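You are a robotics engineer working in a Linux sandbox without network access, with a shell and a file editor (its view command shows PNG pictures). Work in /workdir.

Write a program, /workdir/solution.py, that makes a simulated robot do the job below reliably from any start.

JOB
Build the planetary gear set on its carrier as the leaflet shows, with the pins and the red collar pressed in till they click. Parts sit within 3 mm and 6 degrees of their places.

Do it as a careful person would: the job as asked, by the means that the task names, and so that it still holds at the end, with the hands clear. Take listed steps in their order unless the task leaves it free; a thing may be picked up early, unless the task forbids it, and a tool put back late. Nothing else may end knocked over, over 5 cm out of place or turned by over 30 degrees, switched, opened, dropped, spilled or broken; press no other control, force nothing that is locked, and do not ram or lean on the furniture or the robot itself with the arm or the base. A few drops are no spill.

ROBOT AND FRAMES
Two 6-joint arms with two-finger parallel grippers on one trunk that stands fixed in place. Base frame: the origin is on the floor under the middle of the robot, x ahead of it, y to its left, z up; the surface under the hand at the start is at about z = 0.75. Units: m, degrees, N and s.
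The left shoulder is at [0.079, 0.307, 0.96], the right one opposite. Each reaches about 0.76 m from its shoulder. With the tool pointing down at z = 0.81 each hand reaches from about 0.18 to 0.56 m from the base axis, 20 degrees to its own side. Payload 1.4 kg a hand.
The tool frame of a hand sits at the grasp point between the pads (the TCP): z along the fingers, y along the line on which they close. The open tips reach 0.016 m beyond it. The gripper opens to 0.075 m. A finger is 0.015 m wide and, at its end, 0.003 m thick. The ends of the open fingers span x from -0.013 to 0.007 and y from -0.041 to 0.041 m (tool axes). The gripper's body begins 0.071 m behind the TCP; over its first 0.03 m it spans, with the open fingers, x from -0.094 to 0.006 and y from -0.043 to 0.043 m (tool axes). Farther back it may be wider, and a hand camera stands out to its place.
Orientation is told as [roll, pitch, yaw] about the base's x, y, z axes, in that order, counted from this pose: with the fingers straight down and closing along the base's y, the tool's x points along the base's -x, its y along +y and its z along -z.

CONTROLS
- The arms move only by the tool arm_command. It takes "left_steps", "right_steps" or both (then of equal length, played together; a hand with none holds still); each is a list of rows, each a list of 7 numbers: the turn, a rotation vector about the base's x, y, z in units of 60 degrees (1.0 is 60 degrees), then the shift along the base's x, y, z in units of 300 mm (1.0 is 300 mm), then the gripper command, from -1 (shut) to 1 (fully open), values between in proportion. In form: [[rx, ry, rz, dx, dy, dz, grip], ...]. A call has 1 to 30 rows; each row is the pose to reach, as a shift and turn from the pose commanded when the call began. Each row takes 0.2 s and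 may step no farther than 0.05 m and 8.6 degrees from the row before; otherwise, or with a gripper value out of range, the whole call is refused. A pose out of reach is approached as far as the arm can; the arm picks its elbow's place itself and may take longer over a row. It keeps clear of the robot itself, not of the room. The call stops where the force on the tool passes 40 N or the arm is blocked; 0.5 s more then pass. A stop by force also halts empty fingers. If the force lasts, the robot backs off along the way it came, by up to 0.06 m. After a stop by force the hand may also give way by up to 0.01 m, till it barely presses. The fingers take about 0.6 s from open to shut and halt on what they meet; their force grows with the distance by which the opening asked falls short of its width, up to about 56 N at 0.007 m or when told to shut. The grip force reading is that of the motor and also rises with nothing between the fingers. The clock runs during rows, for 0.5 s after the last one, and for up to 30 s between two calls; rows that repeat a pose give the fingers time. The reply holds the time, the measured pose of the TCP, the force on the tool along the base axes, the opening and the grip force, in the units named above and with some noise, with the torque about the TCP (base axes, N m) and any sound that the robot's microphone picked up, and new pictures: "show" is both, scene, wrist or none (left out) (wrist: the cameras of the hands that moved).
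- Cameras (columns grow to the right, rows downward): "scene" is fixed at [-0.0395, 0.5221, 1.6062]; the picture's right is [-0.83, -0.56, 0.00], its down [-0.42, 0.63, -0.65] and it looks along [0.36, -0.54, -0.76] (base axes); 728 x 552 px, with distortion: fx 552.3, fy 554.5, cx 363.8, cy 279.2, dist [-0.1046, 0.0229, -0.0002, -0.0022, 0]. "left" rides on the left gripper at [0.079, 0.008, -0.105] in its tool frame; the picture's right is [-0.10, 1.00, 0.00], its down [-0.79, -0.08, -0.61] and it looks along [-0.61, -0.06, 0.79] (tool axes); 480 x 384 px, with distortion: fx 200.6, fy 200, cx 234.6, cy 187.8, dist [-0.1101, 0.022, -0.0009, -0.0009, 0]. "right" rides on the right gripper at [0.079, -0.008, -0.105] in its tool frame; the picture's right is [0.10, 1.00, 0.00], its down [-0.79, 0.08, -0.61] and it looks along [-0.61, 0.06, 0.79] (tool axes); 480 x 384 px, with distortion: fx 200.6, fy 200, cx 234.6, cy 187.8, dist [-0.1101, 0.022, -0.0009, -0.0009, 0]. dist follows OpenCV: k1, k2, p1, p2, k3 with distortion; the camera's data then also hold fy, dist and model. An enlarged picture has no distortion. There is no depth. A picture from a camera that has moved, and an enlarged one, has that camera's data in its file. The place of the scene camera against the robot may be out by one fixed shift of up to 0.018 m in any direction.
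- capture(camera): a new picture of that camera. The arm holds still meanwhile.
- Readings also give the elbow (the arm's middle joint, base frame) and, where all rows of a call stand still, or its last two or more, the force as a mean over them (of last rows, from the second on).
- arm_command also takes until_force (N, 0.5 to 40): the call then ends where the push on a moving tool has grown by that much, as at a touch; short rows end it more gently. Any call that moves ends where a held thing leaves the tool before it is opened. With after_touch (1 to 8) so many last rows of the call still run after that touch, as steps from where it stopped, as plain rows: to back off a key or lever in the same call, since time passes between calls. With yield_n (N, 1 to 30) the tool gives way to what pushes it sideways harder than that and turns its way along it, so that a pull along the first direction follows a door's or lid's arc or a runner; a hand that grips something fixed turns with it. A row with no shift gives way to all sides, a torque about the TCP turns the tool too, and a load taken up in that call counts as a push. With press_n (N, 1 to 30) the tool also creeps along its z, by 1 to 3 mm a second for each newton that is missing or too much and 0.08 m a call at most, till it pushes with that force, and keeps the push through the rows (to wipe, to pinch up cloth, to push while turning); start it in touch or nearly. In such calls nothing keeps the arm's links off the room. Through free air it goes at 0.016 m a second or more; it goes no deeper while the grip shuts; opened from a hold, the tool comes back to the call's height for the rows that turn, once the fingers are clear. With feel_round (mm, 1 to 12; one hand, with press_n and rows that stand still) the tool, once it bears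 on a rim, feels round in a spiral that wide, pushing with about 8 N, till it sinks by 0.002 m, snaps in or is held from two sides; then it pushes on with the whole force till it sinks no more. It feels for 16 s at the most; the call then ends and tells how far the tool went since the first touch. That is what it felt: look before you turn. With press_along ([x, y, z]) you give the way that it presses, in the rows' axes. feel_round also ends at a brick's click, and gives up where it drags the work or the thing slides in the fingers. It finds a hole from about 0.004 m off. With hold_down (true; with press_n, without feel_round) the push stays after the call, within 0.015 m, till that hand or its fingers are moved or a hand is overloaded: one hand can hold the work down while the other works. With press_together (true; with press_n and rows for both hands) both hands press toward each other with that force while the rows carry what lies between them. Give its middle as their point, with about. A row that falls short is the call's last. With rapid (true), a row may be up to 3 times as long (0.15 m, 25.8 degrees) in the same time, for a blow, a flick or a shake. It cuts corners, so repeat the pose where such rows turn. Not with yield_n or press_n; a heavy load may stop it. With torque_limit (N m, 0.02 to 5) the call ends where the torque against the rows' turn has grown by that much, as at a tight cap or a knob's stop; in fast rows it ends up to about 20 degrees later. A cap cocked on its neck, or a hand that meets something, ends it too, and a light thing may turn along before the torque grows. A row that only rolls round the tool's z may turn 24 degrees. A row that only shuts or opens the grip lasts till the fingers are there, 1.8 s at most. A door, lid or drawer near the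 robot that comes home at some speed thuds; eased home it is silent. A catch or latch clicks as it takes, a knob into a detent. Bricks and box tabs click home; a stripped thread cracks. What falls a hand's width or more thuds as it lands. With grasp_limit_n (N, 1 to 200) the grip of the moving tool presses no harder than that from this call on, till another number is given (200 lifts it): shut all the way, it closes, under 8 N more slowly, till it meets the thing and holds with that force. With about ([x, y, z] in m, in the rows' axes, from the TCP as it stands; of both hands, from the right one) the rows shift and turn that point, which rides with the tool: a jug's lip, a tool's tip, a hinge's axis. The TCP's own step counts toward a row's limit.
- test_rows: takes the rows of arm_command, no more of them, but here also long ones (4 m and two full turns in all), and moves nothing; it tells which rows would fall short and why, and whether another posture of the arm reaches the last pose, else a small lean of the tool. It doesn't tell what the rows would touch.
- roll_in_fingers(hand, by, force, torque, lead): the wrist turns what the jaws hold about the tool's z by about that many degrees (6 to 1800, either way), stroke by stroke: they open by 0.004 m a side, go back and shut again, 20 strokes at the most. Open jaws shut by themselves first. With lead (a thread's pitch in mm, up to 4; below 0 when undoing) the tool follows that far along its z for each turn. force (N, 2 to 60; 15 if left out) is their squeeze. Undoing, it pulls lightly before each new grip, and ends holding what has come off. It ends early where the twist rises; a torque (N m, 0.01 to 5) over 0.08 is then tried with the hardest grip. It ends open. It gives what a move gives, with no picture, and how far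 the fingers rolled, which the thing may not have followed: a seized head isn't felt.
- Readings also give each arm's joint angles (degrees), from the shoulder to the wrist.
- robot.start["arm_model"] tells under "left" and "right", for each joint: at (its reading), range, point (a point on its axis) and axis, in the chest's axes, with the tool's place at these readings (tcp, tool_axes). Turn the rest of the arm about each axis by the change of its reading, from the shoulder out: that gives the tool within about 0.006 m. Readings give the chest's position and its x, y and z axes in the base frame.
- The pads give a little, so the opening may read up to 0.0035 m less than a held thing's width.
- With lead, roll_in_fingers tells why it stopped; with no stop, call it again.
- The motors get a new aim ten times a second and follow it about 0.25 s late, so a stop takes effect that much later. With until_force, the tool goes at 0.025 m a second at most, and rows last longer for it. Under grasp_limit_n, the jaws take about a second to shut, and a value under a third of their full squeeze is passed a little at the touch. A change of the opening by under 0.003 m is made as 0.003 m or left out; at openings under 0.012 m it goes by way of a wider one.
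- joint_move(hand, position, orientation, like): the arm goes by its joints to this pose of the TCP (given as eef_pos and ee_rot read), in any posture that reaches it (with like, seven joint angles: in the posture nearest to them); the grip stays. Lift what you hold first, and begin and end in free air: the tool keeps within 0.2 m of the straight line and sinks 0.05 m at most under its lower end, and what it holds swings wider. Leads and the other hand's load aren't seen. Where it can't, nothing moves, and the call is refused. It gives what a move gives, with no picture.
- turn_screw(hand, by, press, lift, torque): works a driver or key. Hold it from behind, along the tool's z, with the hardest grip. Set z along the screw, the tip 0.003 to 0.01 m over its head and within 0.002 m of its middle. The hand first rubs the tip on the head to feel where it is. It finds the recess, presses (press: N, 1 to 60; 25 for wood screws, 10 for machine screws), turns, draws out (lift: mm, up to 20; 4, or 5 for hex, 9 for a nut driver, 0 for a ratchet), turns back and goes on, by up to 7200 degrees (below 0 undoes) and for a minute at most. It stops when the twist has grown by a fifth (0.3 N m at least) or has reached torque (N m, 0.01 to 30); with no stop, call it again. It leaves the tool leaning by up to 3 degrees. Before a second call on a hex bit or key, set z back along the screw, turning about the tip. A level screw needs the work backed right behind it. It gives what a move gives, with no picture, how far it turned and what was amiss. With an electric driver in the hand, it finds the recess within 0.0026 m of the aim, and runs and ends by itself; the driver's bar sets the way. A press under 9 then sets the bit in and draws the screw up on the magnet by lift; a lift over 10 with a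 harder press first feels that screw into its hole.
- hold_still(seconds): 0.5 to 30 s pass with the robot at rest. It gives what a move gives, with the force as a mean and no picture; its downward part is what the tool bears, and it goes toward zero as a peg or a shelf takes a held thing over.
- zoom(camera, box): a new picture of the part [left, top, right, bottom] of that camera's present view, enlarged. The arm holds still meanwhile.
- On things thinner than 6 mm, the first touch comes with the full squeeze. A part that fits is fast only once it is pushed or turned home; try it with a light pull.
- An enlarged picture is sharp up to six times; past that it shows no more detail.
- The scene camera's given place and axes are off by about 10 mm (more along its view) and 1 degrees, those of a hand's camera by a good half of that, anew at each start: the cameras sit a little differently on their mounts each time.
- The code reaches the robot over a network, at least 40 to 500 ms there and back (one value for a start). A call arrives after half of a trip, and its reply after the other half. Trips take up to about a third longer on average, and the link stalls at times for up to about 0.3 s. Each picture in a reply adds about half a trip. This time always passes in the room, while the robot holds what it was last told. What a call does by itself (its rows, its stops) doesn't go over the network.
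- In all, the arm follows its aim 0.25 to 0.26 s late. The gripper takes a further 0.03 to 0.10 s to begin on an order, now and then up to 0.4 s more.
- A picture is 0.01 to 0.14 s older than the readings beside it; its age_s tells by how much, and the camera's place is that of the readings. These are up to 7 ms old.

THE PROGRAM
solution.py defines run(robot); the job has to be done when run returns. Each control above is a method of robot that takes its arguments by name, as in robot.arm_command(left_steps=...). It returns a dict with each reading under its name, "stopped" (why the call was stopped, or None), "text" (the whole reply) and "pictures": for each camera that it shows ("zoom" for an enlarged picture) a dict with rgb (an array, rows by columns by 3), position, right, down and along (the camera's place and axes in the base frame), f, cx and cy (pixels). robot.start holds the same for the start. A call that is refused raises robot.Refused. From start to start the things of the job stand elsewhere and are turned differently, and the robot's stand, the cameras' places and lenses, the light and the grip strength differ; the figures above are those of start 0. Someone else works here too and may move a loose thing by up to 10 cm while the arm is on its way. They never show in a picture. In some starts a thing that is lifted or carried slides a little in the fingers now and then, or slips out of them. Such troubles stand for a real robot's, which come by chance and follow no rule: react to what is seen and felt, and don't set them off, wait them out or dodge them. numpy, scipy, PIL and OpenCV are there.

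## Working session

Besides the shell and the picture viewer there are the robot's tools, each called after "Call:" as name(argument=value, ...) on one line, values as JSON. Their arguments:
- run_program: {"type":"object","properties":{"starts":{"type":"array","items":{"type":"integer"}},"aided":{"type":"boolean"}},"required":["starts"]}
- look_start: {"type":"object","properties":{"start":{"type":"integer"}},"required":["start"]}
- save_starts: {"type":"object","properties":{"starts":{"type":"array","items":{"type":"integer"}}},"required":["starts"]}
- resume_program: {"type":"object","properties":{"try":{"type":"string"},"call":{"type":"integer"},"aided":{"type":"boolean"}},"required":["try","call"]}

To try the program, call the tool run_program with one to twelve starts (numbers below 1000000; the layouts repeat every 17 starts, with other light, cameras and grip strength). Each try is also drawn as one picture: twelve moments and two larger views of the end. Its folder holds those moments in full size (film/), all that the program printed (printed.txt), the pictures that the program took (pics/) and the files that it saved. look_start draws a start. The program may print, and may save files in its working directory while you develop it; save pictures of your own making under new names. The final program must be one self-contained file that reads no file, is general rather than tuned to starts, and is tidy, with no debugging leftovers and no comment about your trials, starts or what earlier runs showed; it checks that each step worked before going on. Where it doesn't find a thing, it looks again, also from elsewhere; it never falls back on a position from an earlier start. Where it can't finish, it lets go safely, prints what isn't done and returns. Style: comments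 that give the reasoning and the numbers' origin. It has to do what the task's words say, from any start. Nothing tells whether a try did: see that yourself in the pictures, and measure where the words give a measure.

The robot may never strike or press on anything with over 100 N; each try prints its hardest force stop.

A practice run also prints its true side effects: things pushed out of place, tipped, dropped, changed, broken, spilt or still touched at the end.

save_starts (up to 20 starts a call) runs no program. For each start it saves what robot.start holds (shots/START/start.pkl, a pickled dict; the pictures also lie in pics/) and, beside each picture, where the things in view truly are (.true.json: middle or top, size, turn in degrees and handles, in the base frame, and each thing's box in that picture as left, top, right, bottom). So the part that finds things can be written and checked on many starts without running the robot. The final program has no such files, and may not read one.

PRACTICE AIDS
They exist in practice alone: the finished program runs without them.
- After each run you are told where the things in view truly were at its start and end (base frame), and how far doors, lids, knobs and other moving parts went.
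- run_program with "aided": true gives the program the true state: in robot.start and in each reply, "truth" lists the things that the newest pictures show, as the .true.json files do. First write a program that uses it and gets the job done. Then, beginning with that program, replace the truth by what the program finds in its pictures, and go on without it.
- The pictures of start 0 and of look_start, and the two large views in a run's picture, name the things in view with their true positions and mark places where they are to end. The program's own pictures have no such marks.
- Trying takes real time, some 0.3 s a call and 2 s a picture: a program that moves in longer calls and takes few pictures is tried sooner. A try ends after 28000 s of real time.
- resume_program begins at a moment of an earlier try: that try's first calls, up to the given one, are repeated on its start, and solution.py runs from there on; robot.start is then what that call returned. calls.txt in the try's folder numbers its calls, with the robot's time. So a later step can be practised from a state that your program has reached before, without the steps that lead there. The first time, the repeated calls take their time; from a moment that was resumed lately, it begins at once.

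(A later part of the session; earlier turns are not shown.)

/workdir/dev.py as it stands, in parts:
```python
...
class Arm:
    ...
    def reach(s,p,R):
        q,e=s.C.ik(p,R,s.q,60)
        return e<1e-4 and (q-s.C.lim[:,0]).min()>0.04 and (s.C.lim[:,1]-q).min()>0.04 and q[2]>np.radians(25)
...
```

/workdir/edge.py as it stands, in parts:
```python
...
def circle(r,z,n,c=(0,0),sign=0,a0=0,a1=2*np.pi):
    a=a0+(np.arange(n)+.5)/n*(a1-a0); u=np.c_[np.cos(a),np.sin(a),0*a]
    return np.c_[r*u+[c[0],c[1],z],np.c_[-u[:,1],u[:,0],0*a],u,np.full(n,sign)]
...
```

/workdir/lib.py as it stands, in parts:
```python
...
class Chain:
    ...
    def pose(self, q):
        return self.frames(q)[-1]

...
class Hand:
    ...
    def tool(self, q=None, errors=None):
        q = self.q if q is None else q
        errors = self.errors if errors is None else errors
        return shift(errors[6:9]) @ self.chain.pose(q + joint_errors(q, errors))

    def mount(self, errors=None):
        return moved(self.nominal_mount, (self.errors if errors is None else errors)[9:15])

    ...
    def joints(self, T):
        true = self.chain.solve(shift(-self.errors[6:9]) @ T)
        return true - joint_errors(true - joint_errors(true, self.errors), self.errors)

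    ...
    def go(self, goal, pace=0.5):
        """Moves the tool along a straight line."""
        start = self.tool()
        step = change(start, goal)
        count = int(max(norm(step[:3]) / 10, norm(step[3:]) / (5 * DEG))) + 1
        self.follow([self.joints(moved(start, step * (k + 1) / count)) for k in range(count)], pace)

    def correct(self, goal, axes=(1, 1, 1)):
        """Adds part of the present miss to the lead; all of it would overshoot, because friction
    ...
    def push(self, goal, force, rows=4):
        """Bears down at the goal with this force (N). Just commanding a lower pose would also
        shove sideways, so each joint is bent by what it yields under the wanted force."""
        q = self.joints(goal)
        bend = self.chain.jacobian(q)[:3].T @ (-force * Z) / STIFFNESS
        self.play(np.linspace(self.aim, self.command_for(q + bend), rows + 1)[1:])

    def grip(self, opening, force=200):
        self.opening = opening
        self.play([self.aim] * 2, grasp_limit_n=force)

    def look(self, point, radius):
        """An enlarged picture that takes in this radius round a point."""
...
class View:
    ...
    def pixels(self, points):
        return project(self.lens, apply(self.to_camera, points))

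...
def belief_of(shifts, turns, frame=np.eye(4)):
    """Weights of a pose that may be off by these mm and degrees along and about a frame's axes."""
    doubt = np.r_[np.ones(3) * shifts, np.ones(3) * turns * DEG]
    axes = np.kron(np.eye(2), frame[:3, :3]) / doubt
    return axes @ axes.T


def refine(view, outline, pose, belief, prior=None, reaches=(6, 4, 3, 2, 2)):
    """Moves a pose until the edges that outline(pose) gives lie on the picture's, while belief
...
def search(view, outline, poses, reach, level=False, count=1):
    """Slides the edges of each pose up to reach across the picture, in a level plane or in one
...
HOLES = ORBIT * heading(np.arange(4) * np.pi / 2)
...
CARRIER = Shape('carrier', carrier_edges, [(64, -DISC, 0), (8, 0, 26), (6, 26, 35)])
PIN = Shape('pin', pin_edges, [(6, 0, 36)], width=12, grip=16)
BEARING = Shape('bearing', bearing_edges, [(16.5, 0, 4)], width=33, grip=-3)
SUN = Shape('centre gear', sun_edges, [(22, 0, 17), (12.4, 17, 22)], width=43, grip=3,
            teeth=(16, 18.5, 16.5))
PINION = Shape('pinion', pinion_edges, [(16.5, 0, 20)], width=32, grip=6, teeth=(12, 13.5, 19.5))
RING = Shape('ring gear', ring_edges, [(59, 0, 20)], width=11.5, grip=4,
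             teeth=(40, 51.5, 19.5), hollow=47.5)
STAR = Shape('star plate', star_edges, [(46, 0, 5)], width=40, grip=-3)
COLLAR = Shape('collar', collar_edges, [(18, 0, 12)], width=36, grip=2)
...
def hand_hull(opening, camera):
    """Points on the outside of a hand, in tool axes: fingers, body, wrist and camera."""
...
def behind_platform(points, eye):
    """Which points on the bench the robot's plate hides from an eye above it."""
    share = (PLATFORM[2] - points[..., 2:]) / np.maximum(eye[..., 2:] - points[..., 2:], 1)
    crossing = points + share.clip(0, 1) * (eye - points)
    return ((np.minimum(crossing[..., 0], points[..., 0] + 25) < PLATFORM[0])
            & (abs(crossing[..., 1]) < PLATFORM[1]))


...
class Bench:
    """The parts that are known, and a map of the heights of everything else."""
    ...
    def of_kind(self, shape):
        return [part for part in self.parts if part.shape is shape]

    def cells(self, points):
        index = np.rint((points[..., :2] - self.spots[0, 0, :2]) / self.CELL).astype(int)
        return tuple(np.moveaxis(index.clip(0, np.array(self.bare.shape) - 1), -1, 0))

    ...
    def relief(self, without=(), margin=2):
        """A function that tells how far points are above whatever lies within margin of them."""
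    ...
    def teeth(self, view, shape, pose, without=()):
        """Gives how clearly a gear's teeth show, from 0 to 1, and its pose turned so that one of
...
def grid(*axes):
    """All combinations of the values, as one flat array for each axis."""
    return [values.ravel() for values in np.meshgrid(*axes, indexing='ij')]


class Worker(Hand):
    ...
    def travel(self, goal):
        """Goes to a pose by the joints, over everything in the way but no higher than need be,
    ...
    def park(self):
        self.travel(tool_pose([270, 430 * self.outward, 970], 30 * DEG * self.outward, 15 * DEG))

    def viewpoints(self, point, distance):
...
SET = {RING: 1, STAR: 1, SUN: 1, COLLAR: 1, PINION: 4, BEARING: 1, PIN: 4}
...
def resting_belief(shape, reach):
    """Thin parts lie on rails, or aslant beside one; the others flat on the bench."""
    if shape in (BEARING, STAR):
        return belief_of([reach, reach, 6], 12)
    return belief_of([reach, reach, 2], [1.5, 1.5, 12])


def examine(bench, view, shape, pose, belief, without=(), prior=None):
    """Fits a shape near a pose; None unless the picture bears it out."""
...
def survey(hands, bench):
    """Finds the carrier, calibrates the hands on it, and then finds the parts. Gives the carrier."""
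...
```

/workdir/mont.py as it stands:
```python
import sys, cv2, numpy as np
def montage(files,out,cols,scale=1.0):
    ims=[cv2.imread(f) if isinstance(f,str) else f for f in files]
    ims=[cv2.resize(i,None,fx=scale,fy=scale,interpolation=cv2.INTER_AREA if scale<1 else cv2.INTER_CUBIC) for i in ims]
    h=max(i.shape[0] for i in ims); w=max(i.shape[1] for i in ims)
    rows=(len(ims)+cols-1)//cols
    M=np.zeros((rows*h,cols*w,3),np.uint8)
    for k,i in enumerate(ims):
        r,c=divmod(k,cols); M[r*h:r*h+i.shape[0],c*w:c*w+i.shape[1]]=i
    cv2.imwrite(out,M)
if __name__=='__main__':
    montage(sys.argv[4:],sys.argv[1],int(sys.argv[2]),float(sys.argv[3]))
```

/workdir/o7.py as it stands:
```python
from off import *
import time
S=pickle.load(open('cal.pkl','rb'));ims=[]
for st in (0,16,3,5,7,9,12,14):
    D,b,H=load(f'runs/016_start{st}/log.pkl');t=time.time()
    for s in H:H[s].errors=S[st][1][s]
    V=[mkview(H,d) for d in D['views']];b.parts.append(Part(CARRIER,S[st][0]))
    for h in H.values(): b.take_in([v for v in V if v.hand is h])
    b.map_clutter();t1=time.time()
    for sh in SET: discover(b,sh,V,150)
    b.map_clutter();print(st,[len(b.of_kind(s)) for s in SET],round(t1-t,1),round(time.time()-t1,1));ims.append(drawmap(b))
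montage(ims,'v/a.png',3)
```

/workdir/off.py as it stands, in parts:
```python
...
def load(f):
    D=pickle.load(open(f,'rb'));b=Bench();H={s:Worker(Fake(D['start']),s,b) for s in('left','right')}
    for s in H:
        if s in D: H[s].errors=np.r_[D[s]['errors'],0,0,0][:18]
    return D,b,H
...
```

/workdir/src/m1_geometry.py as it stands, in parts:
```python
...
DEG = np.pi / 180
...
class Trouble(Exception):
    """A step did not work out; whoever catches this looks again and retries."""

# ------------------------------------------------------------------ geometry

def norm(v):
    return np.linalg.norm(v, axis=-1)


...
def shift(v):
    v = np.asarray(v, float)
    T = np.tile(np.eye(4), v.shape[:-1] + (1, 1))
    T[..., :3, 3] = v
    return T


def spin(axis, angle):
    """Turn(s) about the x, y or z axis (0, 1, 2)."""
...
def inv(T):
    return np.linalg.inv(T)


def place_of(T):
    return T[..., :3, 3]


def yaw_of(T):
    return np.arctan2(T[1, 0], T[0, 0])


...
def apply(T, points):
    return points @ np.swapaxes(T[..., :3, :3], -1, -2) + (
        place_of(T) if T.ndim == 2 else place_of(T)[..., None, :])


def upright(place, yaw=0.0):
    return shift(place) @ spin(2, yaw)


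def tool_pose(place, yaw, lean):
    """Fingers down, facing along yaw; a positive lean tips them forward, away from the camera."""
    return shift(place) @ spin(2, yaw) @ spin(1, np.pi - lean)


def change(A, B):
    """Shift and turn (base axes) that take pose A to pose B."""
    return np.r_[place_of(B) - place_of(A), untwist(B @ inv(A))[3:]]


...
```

View /workdir/v/a.png

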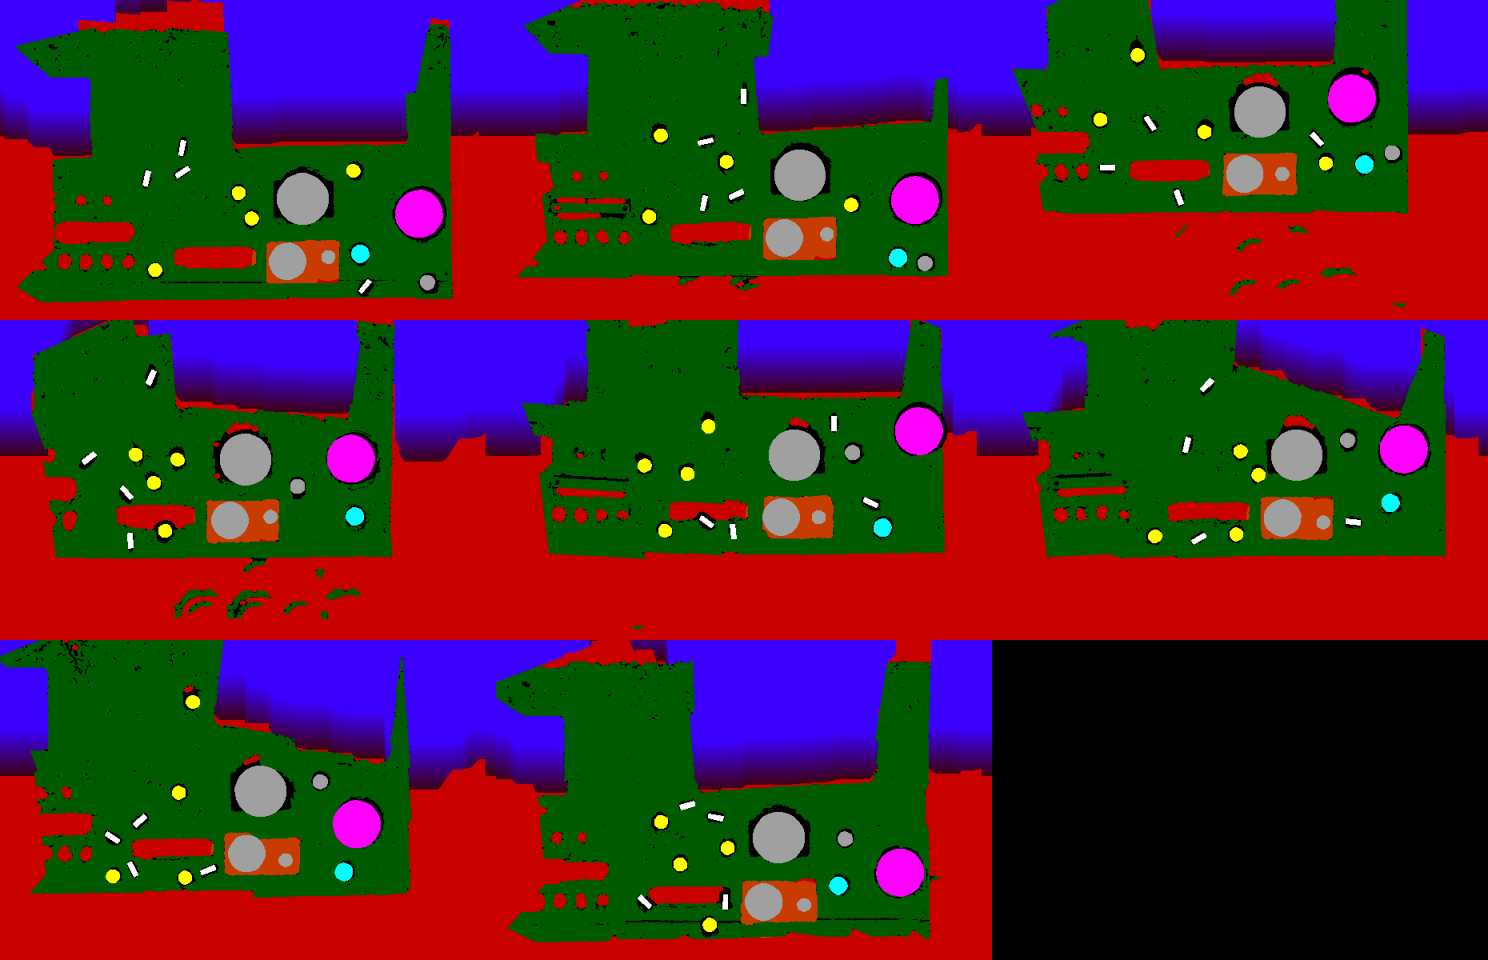

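```bash
cd /workdir
cat > build.py <<'E'
import sys,glob,re
# python3 build.py [driver.py] [--final]
args=[a for a in sys.argv[1:] if not a.startswith('--')]
src=''.join(open(f).read() for f in sorted(glob.glob('/workdir/src/m*.py')))
clean=''.join(l for l in src.splitlines(True) if not l.rstrip().endswith('#D'))
open('/workdir/lib.py','w').write(clean)
if '--final' in sys.argv: src=clean
else:
    src+='\n\nimport sys; sys.path.insert(0,"/workdir"); import dbg\n'
    for a in args: src+=open(a).read()
    src+='\ndbg.attach(globals())\n'
open('/workdir/solution.py','w').write(src)
compile(src,'solution.py','exec')
E
cat > dbg.py <<'E'
import pickle,numpy as np,cv2,time,glob,os,re,traceback
G={};P=None;OUT=None;NP=[0]
def fmt(a):
    if isinstance(a,np.ndarray): return '['+' '.join('%.1f'%x for x in a.ravel())+']'
    if isinstance(a,(float,np.floating)): return '%.2f'%a
    return str(a)
def log(*a):
    with open('log.txt','a') as f: f.write('%4d '%(P.n if P else 0)+' '.join(map(fmt,a))+'\n')
def d6(A,B):
    c=G['change'](A,B);c[3:]*=57.3;return c
def tp(T):
    return np.r_[T[:3,3],np.degrees(np.arctan2(-T[0,1],T[1,1])),np.degrees(np.arcsin(-T[2,0])),np.degrees(np.arcsin(T[2,1]))]
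class Proxy:
    def __init__(s,robot): s.r=robot;s.n=0;s.start=robot.start;s.Refused=robot.Refused;s.last=robot.start;s.truth=None;s.key=None
    def __getattr__(s,name):
        f=getattr(s.r,name)
        def call(**k):
            s.n+=1;r=f(**k);s.last=r
            if r.get('truth'): s.truth=r['truth']
            if r.get('stopped'): log('STOPPED',r['stopped'])
            for l in r.get('text','').split('\n'):
                if re.search('sound|click|thud|heard|left the|short',l,re.I): log('TEXT',l[:200])
            return r
        return call
def truth(near,r=30):
    if not P.truth: return ''
    t=min(P.truth,key=lambda t:np.linalg.norm(np.array(t['centre'])*1000-near))
    return '%s %s yaw %s tilt %s'%(t['name'],fmt(np.array(t['centre'])*1000),t.get('yaw'),t.get('tilt'))
def show(tag,view,*fits):
    s=1.5;im=cv2.resize(view.lens['rgb'][...,::-1],None,fx=s,fy=s,interpolation=cv2.INTER_CUBIC)
    for f in fits:
        if f is None or not len(f.edges): continue
        for a,u in zip(f.agree,(view.pixels(G['apply'](f.pose,f.edges[:,:3]))+.5)*s-.5):
            if abs(u).max()<1e4: cv2.circle(im,(int(u[0]*16),int(u[1]*16)),17,(0,255,0) if a>.3 else (0,0,255),-1,cv2.LINE_AA,4)
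    cv2.putText(im,'%d %s'%(P.n,tag),(4,22),0,.8,(0,255,255),2);os.makedirs('d',exist_ok=True)
    cv2.imwrite('d/%04d_%s.jpg'%(P.n,tag.replace(' ','_')),im,[cv2.IMWRITE_JPEG_QUALITY,90])
    pickle.dump((view.hand.side,view.q,view.gap,view.lens,view.target,state(JOB[0],False)),open('d/%04d.pkl'%P.n,'wb'))
JOB=[None]
HK=('errors','q','aim','lead','opening','gap','in_hand')
def state(job,maps=True):
    b=job.bench;parts=[{**vars(p),'shape':p.shape.name} for p in b.parts]
    return dict(parts=parts,maps={k:getattr(b,k) for k in('clutter','bare','paper','seen')} if maps else {},
        hands=[{**{k:np.copy(v) if isinstance(v,np.ndarray) else v for k,v in vars(h).items() if k not in('robot','chain','bench','lens','held')},'held':b.parts.index(h.held) if h.held in b.parts else None} for h in job.hands])
def restore(job,S,G):
    sh={v.name:v for v in G.values() if isinstance(v,G['Shape'])};b=job.bench;b.parts=[]
    for d in S['parts']:
        p=G['Part'](sh[d['shape']],d['pose']);vars(p).update({k:v for k,v in d.items() if k!='shape'});b.parts.append(p)
    vars(b).update(S['maps'])
    for h,d in zip(job.hands,S['hands']):
        vars(h).update(d);h.held=None if d['held'] is None else b.parts[d['held']]
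    job.carrier=b.parts[0] if b.parts else None
def key(r): return '%.1f'%r['time_s']
def check(tag):
    if 'time_s' not in P.last: log('no time in last reply');return
    pickle.dump(dict(n=P.n,start=P.start,**state(JOB[0])),open('ck_%04d_t%s_%s.pkl'%(P.n,key(P.last),tag.replace(' ','_')),'wb'));log('CHECKPOINT',tag,key(P.last))
def begin(robot):
    global P
    P=Proxy(robot);S=None
    if robot.start['time_s']>0:
        st=re.search(r'start(\d+)',os.getcwd()).group(1);t=robot.start['time_s']
        F=sorted(glob.glob('/workdir/runs/*_start%s*/ck_*.pkl'%st),key=os.path.getmtime,reverse=True)
        f=min(F,key=lambda f:abs(float(re.search(r'_t([\d.]+)_',f).group(1))-t));S=pickle.load(open(f,'rb'));P.start=S['start'];P.n=S['n'];log('resumed',f,t)
    job=G['Job'](P);JOB[0]=job
    if S: restore(job,S,G)
    return job,S
def attach(g): G.update(g)
E
cat > src/m8_handling.py <<'E'


# ------------------------------------------------------------------ handling

CORNER = np.array([6.0, 0.0, 16.0])         # lowest point of a finger that leans forward, tool axes
HOVER = 36.0                                # from this far above, the camera sees a part in full
FLIP = shift(36 * Z) @ spin(0, np.pi)       # a pin end for end


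def grasps(part):
    """The ways to take a part, as its poses in tool axes, the widths between the fingers, and a
    number that grasps share if they differ only by the part's symmetry."""
    shape, leans = part.shape, np.arange(5, 56, 5) * DEG
    if part.stands:
        # A pad rests on two teeth of a gear, or between two arms of the star plate.
        count = shape.teeth[0] if shape.teeth else 4 if shape is STAR else 24
        sides = [-53.25, 53.25] if shape is RING else [0]     # the ring is taken by its wall
        yaw, lean, side = grid((np.arange(count) + 0.5) * 2 * np.pi / count, leans, sides)
        ahead = 4.5 if shape.teeth or shape is PIN else 2.5
        corner = shift(side[:, None] * Y + shape.grip * Z - ahead * X)
        frame, width, group = np.eye(4), np.full_like(yaw, shape.width), lean + side
    else:
        # Across its near end, so that the far end can be stood on; or from end to end.
        yaw, lean = grid(np.arange(4) * np.pi / 2, np.arange(7, 56, 3) * DEG)
        across = abs(np.cos(yaw)) > 0.5
        corner = shift(np.where(across, 5 - shape.height / 2, -2)[:, None] * X
                       - (shape.radius + 1) * Z)
        frame = inv(part.pose) @ upright(part.middle, np.arctan2(*part.pose[1::-1, 2]))
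        width, group = np.where(across, shape.width, shape.height), lean + 9 * across
    tools = frame @ spin(2, yaw) @ corner @ spin(1, np.pi - lean) @ shift(-CORNER)
    return inv(tools), width, group


class Handler(Worker):
    """A hand that takes parts and puts them down."""

    def strain(self, poses, opening, reliefs, extra=0.0):
        """How awkward it is to work at each tool pose; infinite where it is out of reach."""
        leeway = np.minimum(self.leeway(poses), self.leeway(shift(HOVER * Z) @ poses))
        # At a lean of 20 degrees the camera looks on well and a push hardly bends the wrist.
        lean, cant = np.arcsin(-poses[:, 2, 0]), np.arcsin(poses[:, 2, 1])
        cost = ((lean - 20 * DEG) / (25 * DEG)) ** 2 + (cant / (10 * DEG)) ** 2 + extra
        cost += (self.joints(poses)[:, 5] / 2) ** 2 + 10 * DEG / np.maximum(leeway, 1e-3)
        cost += 20 * behind_platform(place_of(poses), place_of(poses @ self.mount()) + HOVER * Z)
        cost[leeway < 2.5 * DEG] = np.inf
        order = np.argsort(cost)
        cost[order[300:]] = np.inf
        best = order[np.isfinite(cost[order])]
        if len(best):
            hull = hand_hull(opening, self.mount())
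            points = apply(poses[best], hull)
            points[:, hull[:, 2] < -30, 2] -= 6     # only the fingers may touch the bench
            for weight, above in zip((1.0, 0.2, 0.06), reliefs):
                cost[best] += weight * (-above(points).min(1) - 2).clip(0)
        return cost

    def best_goal(self, in_hand, width, goals, extra, reliefs):
        cost = self.strain(goals @ inv(in_hand), width + 8, reliefs, extra)
        return cost.min(), cost.argmin()

    def plan(self, part, goals, extra, reliefs):
        """The easiest grasp that also gets the part to one of the goals: cost, grasp, width."""
        in_hand, width, group = grasps(part)
        tools = part.pose @ inv(in_hand)
        cost = np.zeros(len(tools))
        for failed in part.failures:
            cost += 3 * np.exp(-norm(norm(tools[:, :3, :3] - failed[:3, :3])) / 0.6)
        for value in np.unique(width):
            same = width == value
            cost[same] = self.strain(tools[same], value + 14, reliefs, cost[same])
        best, done = (np.inf, None, None), set()
        for k in np.argsort(cost):
            if cost[k] < best[0] and group[k] not in done:
                done.add(group[k])
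                total = cost[k] + self.best_goal(in_hand[k], width[k], goals, extra, reliefs)[0]
                if total < best[0]:
                    best = total, in_hand[k], width[k]
        return best

    def sink(self, goal, heights, steer=True):
        """Comes down through these heights above a pose, making up for the miss at each. Where
        something bars the way, it stops at a push of some 4 N. Gives the height reached."""
        for height in heights:
            stage = shift(height * Z) @ goal
            self.go(stage)
            lag = self.tool()[2, 3] - stage[2, 3]
            dbg.log('   sink', height, dbg.d6(stage, self.tool()), self.force, self.gap)  #D
            if self.stopped or (lag > 4 and not steer):
                break
            self.correct(stage, [steer, steer, 1])
        return height + lag

    def rise(self, height):
        self.go(shift(height * Z) @ self.tool())

    def spot(self, part, reach):
        """Looks at a loose part from where the hand is, and notes where it is now."""
        shape = part.shape
        view = self.look(part.middle, max(shape.radius, shape.height / 2) + reach + 6)
        found = search(view, self.bench.outline(view, shape, [part]), [part.pose], reach, True)
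        belief = resting_belief(shape, 5)
        fit = found and examine(self.bench, view, shape, found[0][1], belief, [part])
        dbg.show('spot', view, fit or None)  #D
        dbg.log('spot', shape.name, fit and (fit.support, dbg.d6(part.pose, fit.pose)), part.middle, dbg.truth(part.middle))  #D
        if not fit:
            raise Missing('the %s is not where it was' % shape.name, part)
        part.pose = fit.pose

    def measure(self, view):
        """Finds the held part in a picture, and notes how it sits in the fingers."""
        part, prior = self.held, view.tool @ self.in_hand
        fit = examine(self.bench, view, part.shape, prior,
                      belief_of([1.5, 1.5, 0.6], [2, 2, 8]), [part])
        dbg.log('held', fit and fit.support, fit and dbg.d6(prior, fit.pose), self.gap, dbg.truth(place_of(prior)))  #D
        if fit:
            part.pose, self.in_hand = fit.pose, inv(view.tool) @ fit.pose
        return fit

    def pick(self, part, in_hand, width):
        dbg.log('PICK', self.side, part.shape.name, dbg.tp(part.pose @ inv(in_hand)))  #D
        self.opening = width + 16
        self.travel(shift(HOVER * Z) @ part.pose @ inv(in_hand))
        self.spot(part, 20)
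        self.sink(part.pose @ inv(in_hand), [HOVER, 27, 20, 15, 12])
        self.spot(part, 6)
        goal = part.pose @ inv(in_hand)
        self.sink(goal, [9, 6, 4, 2, 0])
        self.grip(0)
        dbg.log('gripped', self.gap, dbg.d6(goal, self.tool()))  #D
        if not -5 < self.gap - width < 4:
            part.failures.append(goal)
            self.grip(width + 16)
            self.rise(HOVER)
            raise Trouble('the fingers missed the %s' % part.shape.name)
        self.held, self.in_hand = part, inv(self.tool()) @ part.pose
        if part.shape is PIN and norm(apply(self.in_hand, 36 * Z)) > norm(place_of(self.in_hand)):
            self.in_hand = self.in_hand @ FLIP
        view = self.look(part.middle, max(part.shape.radius + 10, 30))
        fit = self.measure(view)
        dbg.show('grip', view, fit)  #D
        self.rise(HOVER)
        dbg.log('lifted', self.gap, self.force, self.in_hand[:3, 3])  #D

    def let_go(self, room):
        """Opens by this much and draws the hand up."""
        self.held.pose = self.tool() @ self.in_hand
        self.held = None
        self.grip(self.gap + room)
        self.rise(HOVER)

    def set_down(self, pose):
        part = self.held
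        dbg.log('SET DOWN', dbg.tp(pose @ inv(self.in_hand)))  #D
        self.travel(shift(20 * Z) @ pose @ inv(self.in_hand))
        view = self.look(apply(self.tool() @ self.in_hand, part.shape.height / 2 * Z),
                         max(part.shape.radius + 10, 30))
        fit = self.measure(view)
        dbg.show('carry', view, fit)  #D
        goal = pose @ inv(self.in_hand)
        self.sink(goal, [16, 11, 7, 4, 2])
        self.sink(goal, [0, -2], steer=False)
        self.let_go(24)
        part.pose = pose
E
cat > src/m9_job.py <<'E'


# ----------------------------------------------------------------------- job

# The leaflet's steps. For each kind of part: its places on the carrier, the height of its lower
# face there, and the height at which it first meets what guides it.
CENTRE = np.zeros((1, 3))
STEPS = [(PIN, HOLES, -8, 0), (BEARING, CENTRE, 0, 35), (SUN, CENTRE, 4, 35),
         (PINION, HOLES, 0, 28), (RING, CENTRE, 0, 20), (STAR, CENTRE, 21, 28),
         (COLLAR, CENTRE, 26, 35)]


class Job:
    def __init__(self, robot):
        self.bench = Bench()
        self.hands = [Handler(robot, side, self.bench) for side in ('left', 'right')]
        self.carrier = None

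    def seated(self, shape):
        return [part for part in self.bench.of_kind(shape) if part.seat is not None]

    def use(self, hand):
        """Gets the other hand out of this one's way."""
        for other in self.hands:
            if other is not hand:
                other.park()
        return hand

    def seats(self, shape, places, height):
        """All poses on the carrier that are open to a part; a gear's teeth have to mesh."""
        count = shape.teeth[0] if shape.teeth else 4 if shape is STAR else 24
        yaws = np.arange(count) * 2 * np.pi / count
        if shape in (PINION, RING):
            # A tooth faces a gap on every line of centres, and the carrier has one along x.
            phases = [16 * yaw_of(part.seat) for part in self.seated(SUN)]
            phases += [np.pi - 12 * yaw_of(part.seat) for part in self.seated(PINION)]
            sun = np.angle(np.exp(1j * np.array(phases)).sum())
            yaws = yaws + ((np.pi if shape is PINION else 0) - sun) / count
        taken = [place_of(part.seat) for part in self.seated(shape)]
        return np.concatenate([upright(place + height * Z, yaws) for place in places
                               if all(norm((place - other)[:2]) > 10 for other in taken)])

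    def free_spots(self, part):
        """Poses on bare mat near the carrier where a part can be put down, and their costs."""
        bench = self.bench
        spots = bench.spots[::10, ::10].reshape(-1, 3)
        taken = (bench.relief([part], 0)(bench.spots) < -1)
        room = ndimage.distance_transform_edt(~taken)[bench.cells(spots)] * bench.CELL
        cost = norm(spots - place_of(self.carrier.pose)) / 80
        cost += (part.shape.radius + 45 - room).clip(0) / 5
        cost[room < part.shape.radius + 12] = np.inf
        best = np.argsort(cost)[:60]
        turns = spin(2, np.arange(24) * 15 * DEG)
        ways = [(np.eye(4), 0)]
        if not part.stands:
            ways += [(FLIP, 0), (shift(part.shape.radius * Z - part.middle) @ part.pose, 10)]
        goals = [(shift(spots[k]) @ turns @ way, cost[k] + more) for k in best for way, more in ways]
        return np.concatenate([g for g, _ in goals]), np.repeat([c for _, c in goals], len(turns))

    def choose(self, parts, goals_of):
        """The part, hand and grasp that reach one of a part's goals most easily."""
        options = []
        for part in parts:
            reliefs = [self.bench.relief([part], margin) for margin in (2, 6, 12)]
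            goals = goals_of(part)
            options += [(*hand.plan(part, *goals, reliefs), hand, part) for hand in self.hands]
        dbg.log('options', np.array([o[0] for o in options]))  #D
        return min(options, key=lambda option: option[0], default=(np.inf,))

    def easiest(self, hand, goals, extra=0.0):
        reliefs = [self.bench.relief([hand.held], margin) for margin in (2, 6, 12)]
        cost, index = hand.best_goal(hand.in_hand, hand.gap, goals, extra, reliefs)
        dbg.log('goal cost', cost)  #D
        return index

    def sight(self, hand):
        """Takes a picture of the carrier and the held part. Gives the view and the carrier's pose
        as this hand sees it now, which takes out the play in its joints."""
        carrier = self.carrier
        middle = place_of(carrier.pose) + 15 * Z
        view = hand.look(middle, 78)
        held = None
        if hand.held:
            hand.held.pose = view.tool @ hand.in_hand
            held = hand.measure(view)
        outline = self.bench.outline(view, CARRIER, [carrier])
        fit = refine(view, outline, carrier.pose, belief_of([2, 2, 1], [0.3, 0.3, 1]),
                     reaches=(9, 6, 4, 3, 2, 2))
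        dbg.show('sight', view, fit, held)  #D
        dbg.log('carrier', fit.support, len(fit.edges), dbg.d6(carrier.pose, fit.pose))  #D
        return view, fit.pose

    def insert(self, hand, seat, entry):
        part = hand.held
        entry -= seat[2, 3]
        dbg.log('INSERT', seat[:3, 3], dbg.tp(self.carrier.pose @ seat @ inv(hand.in_hand)))  #D
        hand.travel(shift((entry + 18) * Z) @ self.carrier.pose @ seat @ inv(hand.in_hand))
        goal = self.sight(hand)[1] @ seat @ inv(hand.in_hand)
        hand.sink(goal, entry + np.array([15, 11, 8, 6]))
        for height in (5, 4, 3, 3):
            carrier = self.sight(hand)[1]
            goal = carrier @ seat @ inv(hand.in_hand)
            miss = change(part.pose, carrier @ seat)
            dbg.log('miss', dbg.d6(carrier @ seat, part.pose))  #D
            if norm(miss[:2]) < 0.5:
                break
            hand.sink(goal, entry + np.array([height, height - 0.5, height - 1]))
        dbg.check('aligned')  #D
        height = hand.sink(goal, np.r_[entry:-3:-2.5], steer=False)
        dbg.log('reached', height, 'entry', entry)  #D
        self.sight(hand)
        if part.shape in (PIN, COLLAR):
            for force in (8, 14, 20, 26, 32):
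                hand.push(goal, force)
                dbg.log('push', force, dbg.d6(goal, hand.tool()), hand.force, hand.clicked)  #D
                if hand.clicked or hand.stopped:
                    break
            hand.push(goal, 2)
            dbg.log('eased', dbg.d6(goal, hand.tool()), hand.force)  #D
            self.sight(hand)
        hand.let_go(8)
        part.seat = seat
        part.pose = self.carrier.pose @ seat
        view, carrier = self.sight(hand)
        fit = examine(self.bench, view, part.shape, carrier @ seat, belief_of([0.5, 0.5, 5], [1, 1, 10]), [part, self.carrier])
        dbg.show('seat', view, fit)  #D
        dbg.log('SEATED', fit and fit.support, fit and dbg.d6(carrier @ seat, fit.pose), dbg.truth(part.middle))  #D
        if fit and part.shape.teeth:
            part.seat = upright(place_of(seat), yaw_of(inv(carrier) @ fit.pose))

    def install(self, shape, places, height, entry):
        loose = [part for part in self.bench.of_kind(shape) if part.seat is None]
        goals = self.carrier.pose @ self.seats(shape, places, height)
        cost, *plan = self.choose([part for part in loose if part.stands], lambda part: (goals, 0))
        direct = cost < 25
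        if not direct:
            cost, *plan = self.choose(loose, self.free_spots)
        if cost == np.inf:
            raise Trouble('no hand reaches the %s' % shape.name)
        in_hand, width, hand, part = plan
        self.use(hand).pick(part, in_hand, width)
        if direct:
            seats = self.seats(shape, places, height)
            self.insert(hand, seats[self.easiest(hand, self.carrier.pose @ seats)], entry)
        else:
            goals, extra = self.free_spots(part)
            hand.set_down(goals[self.easiest(hand, goals, extra)])

    def build(self):
        for shape, places, height, entry in STEPS:
            while len(self.seated(shape)) < len(places):
                dbg.check(shape.name)  #D
                self.install(shape, places, height, entry)
E
python3 - <<'E'
s=open('/workdir/src/m1_geometry.py').read()
s=s.replace('''

# ------------------------------------------------------------------ geometry''','''

class Missing(Trouble):
    """A part, given as the second argument, is not where it was thought to be."""


# ------------------------------------------------------------------ geometry''')
open('/workdir/src/m1_geometry.py','w').write(s)
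s=open('/workdir/src/m6_worker.py').read()
s=s.replace('''        self.travel(tool_pose([270, 430 * self.outward, 970], 30 * DEG * self.outward, 15 * DEG))
''','''        goal = tool_pose([270, 430 * self.outward, 970], 30 * DEG * self.outward, 15 * DEG)
        if norm(place_of(goal) - place_of(self.tool())) > 40:
            self.travel(goal)
''')
open('/workdir/src/m6_worker.py','w').write(s)
E
cat > d2.py <<'E'
def run(robot):
    job,S=dbg.begin(robot)
    try:
        if not S:
            job.carrier=survey(job.hands,job.bench)
            dbg.log('found',[len(job.bench.of_kind(s)) for s in SET],job.carrier.pose[:3,3])
            for h in job.hands: dbg.log(h.errors*np.r_[[57.3]*6,[1]*6,[57.3]*3,1,1,1])
            dbg.check('survey')
            if os.path.exists('/workdir/only_survey'): return
        job.build()
    except Exception as e:
        dbg.log(dbg.traceback.format_exc());print(type(e).__name__,e.args[:1])
import os
E
touch only_survey; python3 build.py d2.py
```

```text
(no output)
```

Call:
run_program(starts=[16,0,5], aided=true)

```text
start 16: the program ran to its end; ended at 228 s after 93 calls; force stops 0; side effects: none; picture: runs/017_start16/film.png
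truly, at the start (base frame, m): needle thrust bearing middle [0.315, -0.151, 0.761], turned -89.0 degrees; centre gear middle [0.259, -0.322, 0.761], turned 3.0 degrees; planet pinion middle [0.388, -0.209, 0.76], turned 119.0 degrees; planet pinion middle [0.566, 0.262, 0.76], turned 137.0 degrees; planet pinion middle [0.495, 0.102, 0.76], turned 46.0 degrees; planet pinion middle [0.361, 0.293, 0.76], turned 111.0 degrees; ring gear middle [0.402, -0.366, 0.76], turned 147.0 degrees; star plate middle [0.305, -0.044, 0.764], turned -45.0 degrees; pinion pin middle [0.412, 0.078, 0.756], turned -65.0 degrees; pinion pin middle [0.395, 0.156, 0.756], turned 170.0 degrees; pinion pin middle [0.552, 0.147, 0.756], turned 104.0 degrees; lock collar middle [0.244, -0.39, 0.756], turned 139.0 degrees; bore plug middle [0.31, 0.406, 0.76], turned -90.0 degrees; bore plug middle [0.31, 0.458, 0.76], turned -90.0 degrees; bore plug middle [0.31, 0.354, 0.76], turned -90.0 degrees; retaining bar middle [0.385, 0.435, 0.764], turned -90.0 degrees
truly, at the end (base frame, m): needle thrust bearing middle [0.315, -0.151, 0.761], turned -89.0 degrees; centre gear middle [0.259, -0.322, 0.761], turned 3.0 degrees; planet pinion middle [0.388, -0.209, 0.76], turned 119.0 degrees; planet pinion middle [0.495, 0.102, 0.76], turned 46.0 degrees; planet pinion middle [0.361, 0.293, 0.76], turned 111.0 degrees; ring gear middle [0.402, -0.366, 0.76], turned 147.0 degrees; star plate middle [0.305, -0.044, 0.764], turned -45.0 degrees; pinion pin middle [0.412, 0.078, 0.756], turned -65.0 degrees; pinion pin middle [0.395, 0.156, 0.756], turned 170.0 degrees; pinion pin middle [0.552, 0.147, 0.756], turned 104.0 degrees; lock collar middle [0.244, -0.39, 0.756], turned 139.0 degrees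; bore plug middle [0.31, 0.406, 0.76], turned -90.0 degrees; bore plug middle [0.31, 0.458, 0.76], turned -90.0 degrees; bore plug middle [0.31, 0.354, 0.76], turned -90.0 degrees; bore plug middle [0.31, 0.51, 0.76], turned -90.0 degrees; retaining bar middle [0.385, 0.435, 0.764], turned -90.0 degrees

start 0: the program ran to its end; ended at 272 s after 93 calls; force stops 0; side effects: none; picture: runs/017_start0/film.png
truly, at the start (base frame, m): needle thrust bearing middle [0.265, -0.146, 0.764], turned -87.0 degrees; centre gear middle [0.274, -0.222, 0.761], turned -169.0 degrees; planet pinion middle [0.48, -0.207, 0.76], turned 22.0 degrees; planet pinion middle [0.237, 0.288, 0.76], turned -148.0 degrees; planet pinion middle [0.362, 0.046, 0.76], turned -115.0 degrees; planet pinion middle [0.427, 0.078, 0.76], turned 78.0 degrees; ring gear middle [0.374, -0.367, 0.76], turned -45.0 degrees; star plate middle [0.255, -0.044, 0.764], turned -45.0 degrees; pinion pin middle [0.483, 0.216, 0.756], turned -58.0 degrees; pinion pin middle [0.543, 0.215, 0.756], turned -12.0 degrees; pinion pin middle [0.467, 0.307, 0.756], turned 168.0 degrees; pinion pin middle [0.191, -0.232, 0.756], turned -40.0 degrees; lock collar middle [0.204, -0.386, 0.756], turned 17.0 degrees; retaining bar middle [0.335, 0.435, 0.764], turned -90.0 degrees; bore plug middle [0.26, 0.406, 0.76], turned -90.0 degrees; bore plug middle [0.26, 0.458, 0.76], turned -90.0 degrees
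truly, at the end (base frame, m): centre gear middle [0.274, -0.222, 0.761], turned -169.0 degrees; planet pinion middle [0.48, -0.207, 0.76], turned 22.0 degrees; planet pinion middle [0.237, 0.288, 0.76], turned -148.0 degrees; planet pinion middle [0.362, 0.046, 0.76], turned -115.0 degrees; planet pinion middle [0.427, 0.078, 0.76], turned 78.0 degrees; ring gear middle [0.374, -0.367, 0.76], turned -45.0 degrees; star plate middle [0.255, -0.044, 0.764], turned -45.0 degrees; pinion pin middle [0.467, 0.307, 0.756], turned 168.0 degrees; pinion pin middle [0.191, -0.232, 0.756], turned -40.0 degrees; lock collar middle [0.204, -0.386, 0.756], turned 17.0 degrees; bore plug middle [0.26, 0.406, 0.76], turned -90.0 degrees; retaining bar middle [0.335, 0.435, 0.764], turned -90.0 degrees; bore plug middle [0.26, 0.458, 0.76], turned -90.0 degrees; bore plug middle [0.26, 0.354, 0.76], turned -90.0 degrees; bore plug middle [0.26, 0.51, 0.76], turned -90.0 degrees; flange nut middle [0.415, 0.405, 0.755], turned -90.0 degrees

start 5: the program ran to its end; ended at 269 s after 92 calls; force stops 0; side effects: none; picture: runs/017_start5/film.png
truly, at the start (base frame, m): needle thrust bearing middle [0.415, 0.005, 0.764], turned -87.0 degrees; centre gear middle [0.411, -0.209, 0.761], turned -42.0 degrees; planet pinion middle [0.572, 0.335, 0.76], turned -104.0 degrees; planet pinion middle [0.561, 0.23, 0.76], turned -80.0 degrees; planet pinion middle [0.502, 0.288, 0.76], turned 112.0 degrees; planet pinion middle [0.38, 0.264, 0.76], turned 17.0 degrees; ring gear middle [0.555, -0.201, 0.76], turned -145.0 degrees; star plate middle [0.405, 0.106, 0.764], turned -45.0 degrees; pinion pin middle [0.767, 0.296, 0.756], turned 158.0 degrees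; pinion pin middle [0.556, 0.461, 0.756], turned -51.0 degrees; pinion pin middle [0.471, 0.367, 0.756], turned 133.0 degrees; pinion pin middle [0.354, 0.351, 0.756], turned -177.0 degrees; lock collar middle [0.485, -0.068, 0.756], turned 123.0 degrees; planet carrier middle [0.56, 0.07, 0.786], turned -90.0 degrees; bore plug middle [0.41, 0.504, 0.76], turned -90.0 degrees; bore plug middle [0.41, 0.556, 0.76], turned -90.0 degrees
truly, at the end (base frame, m): needle thrust bearing middle [0.415, 0.005, 0.764], turned -87.0 degrees; centre gear middle [0.411, -0.209, 0.761], turned -42.0 degrees; planet pinion middle [0.572, 0.335, 0.76], turned -104.0 degrees; planet pinion middle [0.561, 0.23, 0.76], turned -80.0 degrees; planet pinion middle [0.502, 0.288, 0.76], turned 112.0 degrees; planet pinion middle [0.38, 0.264, 0.76], turned 17.0 degrees; ring gear middle [0.555, -0.201, 0.76], turned -145.0 degrees; star plate middle [0.405, 0.106, 0.764], turned -45.0 degrees; pinion pin middle [0.767, 0.296, 0.756], turned 158.0 degrees; pinion pin middle [0.556, 0.461, 0.756], turned -51.0 degrees; pinion pin middle [0.471, 0.367, 0.756], turned 133.0 degrees; pinion pin middle [0.354, 0.351, 0.756], turned -177.0 degrees; lock collar middle [0.485, -0.068, 0.756], turned 123.0 degrees; bore plug middle [0.41, 0.504, 0.76], turned -90.0 degrees; bore plug middle [0.41, 0.556, 0.76], turned -90.0 degrees; bore plug middle [0.41, 0.608, 0.76], turned -90.0 degrees
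```

```bash
cd /workdir; cat runs/017_start*/log.txt; ls runs/017_start16; tail -3 runs/017_start16/calls.txt | cut -c1-200; rm only_survey
```

```text
  93 found [1, 1, 1, 1, 4, 1, 4] [400.1 -77.6 782.0]
  93 [-0.1 -0.1 0.3 2.8 -1.9 4.6 -1.6 -5.0 -2.5 3.1 -0.7 -2.3 -0.3 -0.3 0.1 -0.4 -0.1 -0.3]
  93 [-0.0 -0.1 0.3 2.5 0.4 -3.3 1.6 5.0 -2.4 -5.2 -0.0 3.8 0.1 -0.3 -0.1 -0.6 -0.1 -0.2]
  93 CHECKPOINT survey 272.2
  93 found [1, 1, 1, 1, 4, 1, 4] [458.8 -78.9 782.0]
  93 [-0.1 -0.3 0.3 -0.0 -1.9 -0.9 -3.6 -3.1 -2.9 6.3 1.2 -8.6 -0.2 -0.1 -0.0 0.1 -0.3 -0.3]
  93 [-0.1 -0.4 0.2 1.1 0.9 0.8 3.6 3.1 -3.5 5.0 -1.4 -6.0 -0.4 0.3 0.0 -0.6 -0.0 0.0]
  93 CHECKPOINT survey 228.0
  92 found [1, 1, 1, 1, 4, 1, 4] [557.3 70.9 782.0]
  92 [0.3 -0.2 -0.7 1.7 0.4 -0.3 0.4 -0.2 -7.4 -5.0 -5.7 8.1 0.2 -0.1 0.1 -0.5 -0.5 -0.5]
  92 [-0.3 0.1 -0.3 0.9 -0.8 -0.9 -0.4 0.2 -1.9 -6.5 0.3 2.7 -0.4 -0.4 -0.0 -0.6 -0.4 -0.7]
  92 CHECKPOINT survey 269.1
calls.txt
ck_0093_t228.0_survey.pkl
film
film.png
log.txt
pics
printed.txt
solution.py
91 220.9 s arm_command
92 221.0 s zoom
93 228.0 s arm_command
```

Call:
resume_program(try="runs/017_start16", call=93, aided=true)

```text
start 16: the program ran to its end; ended at 257 s after 17 calls; force stops 0; side effects: none; picture: runs/018_start16/film.png
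truly, at the start (base frame, m): needle thrust bearing middle [0.315, -0.151, 0.761], turned -89.0 degrees; centre gear middle [0.259, -0.322, 0.761], turned 3.0 degrees; planet pinion middle [0.388, -0.209, 0.76], turned 119.0 degrees; planet pinion middle [0.566, 0.262, 0.76], turned 137.0 degrees; planet pinion middle [0.495, 0.102, 0.76], turned 46.0 degrees; planet pinion middle [0.361, 0.293, 0.76], turned 111.0 degrees; ring gear middle [0.402, -0.366, 0.76], turned 147.0 degrees; star plate middle [0.305, -0.044, 0.764], turned -45.0 degrees; pinion pin middle [0.412, 0.078, 0.756], turned -65.0 degrees; pinion pin middle [0.395, 0.156, 0.756], turned 170.0 degrees; pinion pin middle [0.552, 0.147, 0.756], turned 104.0 degrees; lock collar middle [0.244, -0.39, 0.756], turned 139.0 degrees; bore plug middle [0.31, 0.406, 0.76], turned -90.0 degrees; bore plug middle [0.31, 0.458, 0.76], turned -90.0 degrees; bore plug middle [0.31, 0.354, 0.76], turned -90.0 degrees; retaining bar middle [0.385, 0.435, 0.764], turned -90.0 degrees
truly, at the end (base frame, m): needle thrust bearing middle [0.315, -0.151, 0.761], turned -89.0 degrees; centre gear middle [0.259, -0.322, 0.761], turned 3.0 degrees; planet pinion middle [0.388, -0.209, 0.76], turned 119.0 degrees; planet pinion middle [0.495, 0.102, 0.76], turned 46.0 degrees; planet pinion middle [0.361, 0.293, 0.76], turned 111.0 degrees; ring gear middle [0.402, -0.366, 0.76], turned 147.0 degrees; star plate middle [0.305, -0.044, 0.764], turned -45.0 degrees; pinion pin middle [0.412, 0.078, 0.756], turned -65.0 degrees; pinion pin middle [0.395, 0.156, 0.756], turned 170.0 degrees; pinion pin middle [0.552, 0.147, 0.756], turned 104.0 degrees; lock collar middle [0.244, -0.39, 0.756], turned 139.0 degrees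; flange nut middle [0.465, 0.405, 0.755], turned -90.0 degrees; planet carrier middle [0.46, -0.08, 0.786], turned -90.0 degrees; bore plug middle [0.31, 0.354, 0.76], turned -90.0 degrees; retaining bar middle [0.385, 0.435, 0.764], turned -90.0 degrees; flange nut middle [0.465, 0.47, 0.755], turned -90.0 degrees
Trouble ('the fingers missed the pin',)
```

```bash
cd /workdir; cat > lg <<'E'
#!/bin/bash
# lg run [from] [to] [grep -v pattern]
awk -v a=${2:-0} -v b=${3:-99999} '{n=$1+0; if (n==0) n=last; last=n; if (n>=a && n<=b) print}' runs/$1*/log.txt | grep -v -E "${4:-^$}" | cut -c1-170
E
cat > mv.py <<'E'
import sys,glob,os,cv2
from mont import montage
# mv.py run from to [cols] [scale] [tag]
r,a,b=sys.argv[1],int(sys.argv[2]),int(sys.argv[3]);tag=sys.argv[6] if len(sys.argv)>6 else ''
F=[f for f in sorted(glob.glob(f'runs/{r}*/d/*{tag}*.jpg')) if a<=int(os.path.basename(f)[:4])<=b]
if os.path.exists('v/a.png'): os.remove('v/a.png')
montage(F,'v/a.png',min(len(F),int(sys.argv[4]) if len(sys.argv)>4 else 4),float(sys.argv[5]) if len(sys.argv)>5 else .55)
E
chmod +x lg; ./lg 018; python3 mv.py 018 0 999
```

```text
  93 resumed /workdir/runs/017_start16/ck_0093_t228.0_survey.pkl 228.00
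  93 CHECKPOINT pin 228.0
  93 options []
  93 options [12.1 11.2 161.7 inf 11.9 12.0 11.1 23.3]
  93 PICK left pin [541.4 174.2 764.1 -76.7 49.0 -0.0]
  96 spot pin (np.float64(0.9722222222222222), array([ 0.07768218,  7.18596006, -0.74640342,  0.03882158,  0.00851912,
        0.37117152])) [546.3 153.6 756.1] pinion pin [552.0 147.0 756.0] yaw 104.0 tilt 90
  97    sink 36.00 [0.8 -3.1 1.6 0.2 -0.1 -0.2] [1.4 0.9 0.3] 28.30
  98    sink 27 [-0.1 0.2 2.4 0.3 -0.2 -0.1] [1.0 -0.5 1.3] 28.30
  99    sink 20 [-0.1 0.7 1.3 0.3 -0.1 -0.1] [-0.7 0.0 0.1] 28.30
 100    sink 15 [0.6 0.8 0.4 0.3 -0.2 -0.0] [0.8 -1.1 0.5] 28.30
 101    sink 12 [0.3 0.9 -0.5 0.3 -0.3 -0.0] [-1.3 0.5 0.5] 28.30
 102 spot pin (np.float64(0.7865457269880506), array([-0.32212488,  5.19160126, -2.20120621,  0.16456809,  0.04165294,
        0.39607735])) [546.2 160.8 755.3] pinion pin [552.0 147.0 756.0] yaw 104.0 tilt 90
 103    sink 9 [-0.4 -2.1 0.3 0.2 -0.2 -0.5] [1.0 0.9 1.2] 28.30
 104    sink 6 [-1.0 -1.0 -1.3 0.2 0.0 -0.5] [0.3 -0.5 0.3] 28.30
 105    sink 4 [-0.9 0.2 -1.7 0.3 0.1 -0.4] [-0.6 -0.8 0.3] 28.30
 106    sink 2 [-0.6 0.4 -0.4 0.2 0.2 -0.5] [-1.2 0.5 0.5] 28.30
 107    sink 0 [-0.7 0.4 0.1 0.2 0.2 -0.4] [-0.9 -0.4 1.2] 28.30
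 108 gripped 0.00 [1.0 0.3 -0.9 0.1 -0.3 -0.1]
 110 Traceback (most recent call last):
  File "solution.py", line 1463, in run
    job.build()
    ~~~~~~~~~^^
  File "solution.py", line 1450, in build
    self.install(shape, places, height, entry)
    ~~~~~~~~~~~~^^^^^^^^^^^^^^^^^^^^^^^^^^^^^^
  File "solution.py", line 1438, in install
    self.use(hand).pick(part, in_hand, width)
    ~~~~~~~~~~~~~~~~~~~^^^^^^^^^^^^^^^^^^^^^^
  File "solution.py", line 1268, in pick
    raise Trouble('the fingers missed the %s' % part.shape.name)
<run_path>.Trouble: the fingers missed the pin
```

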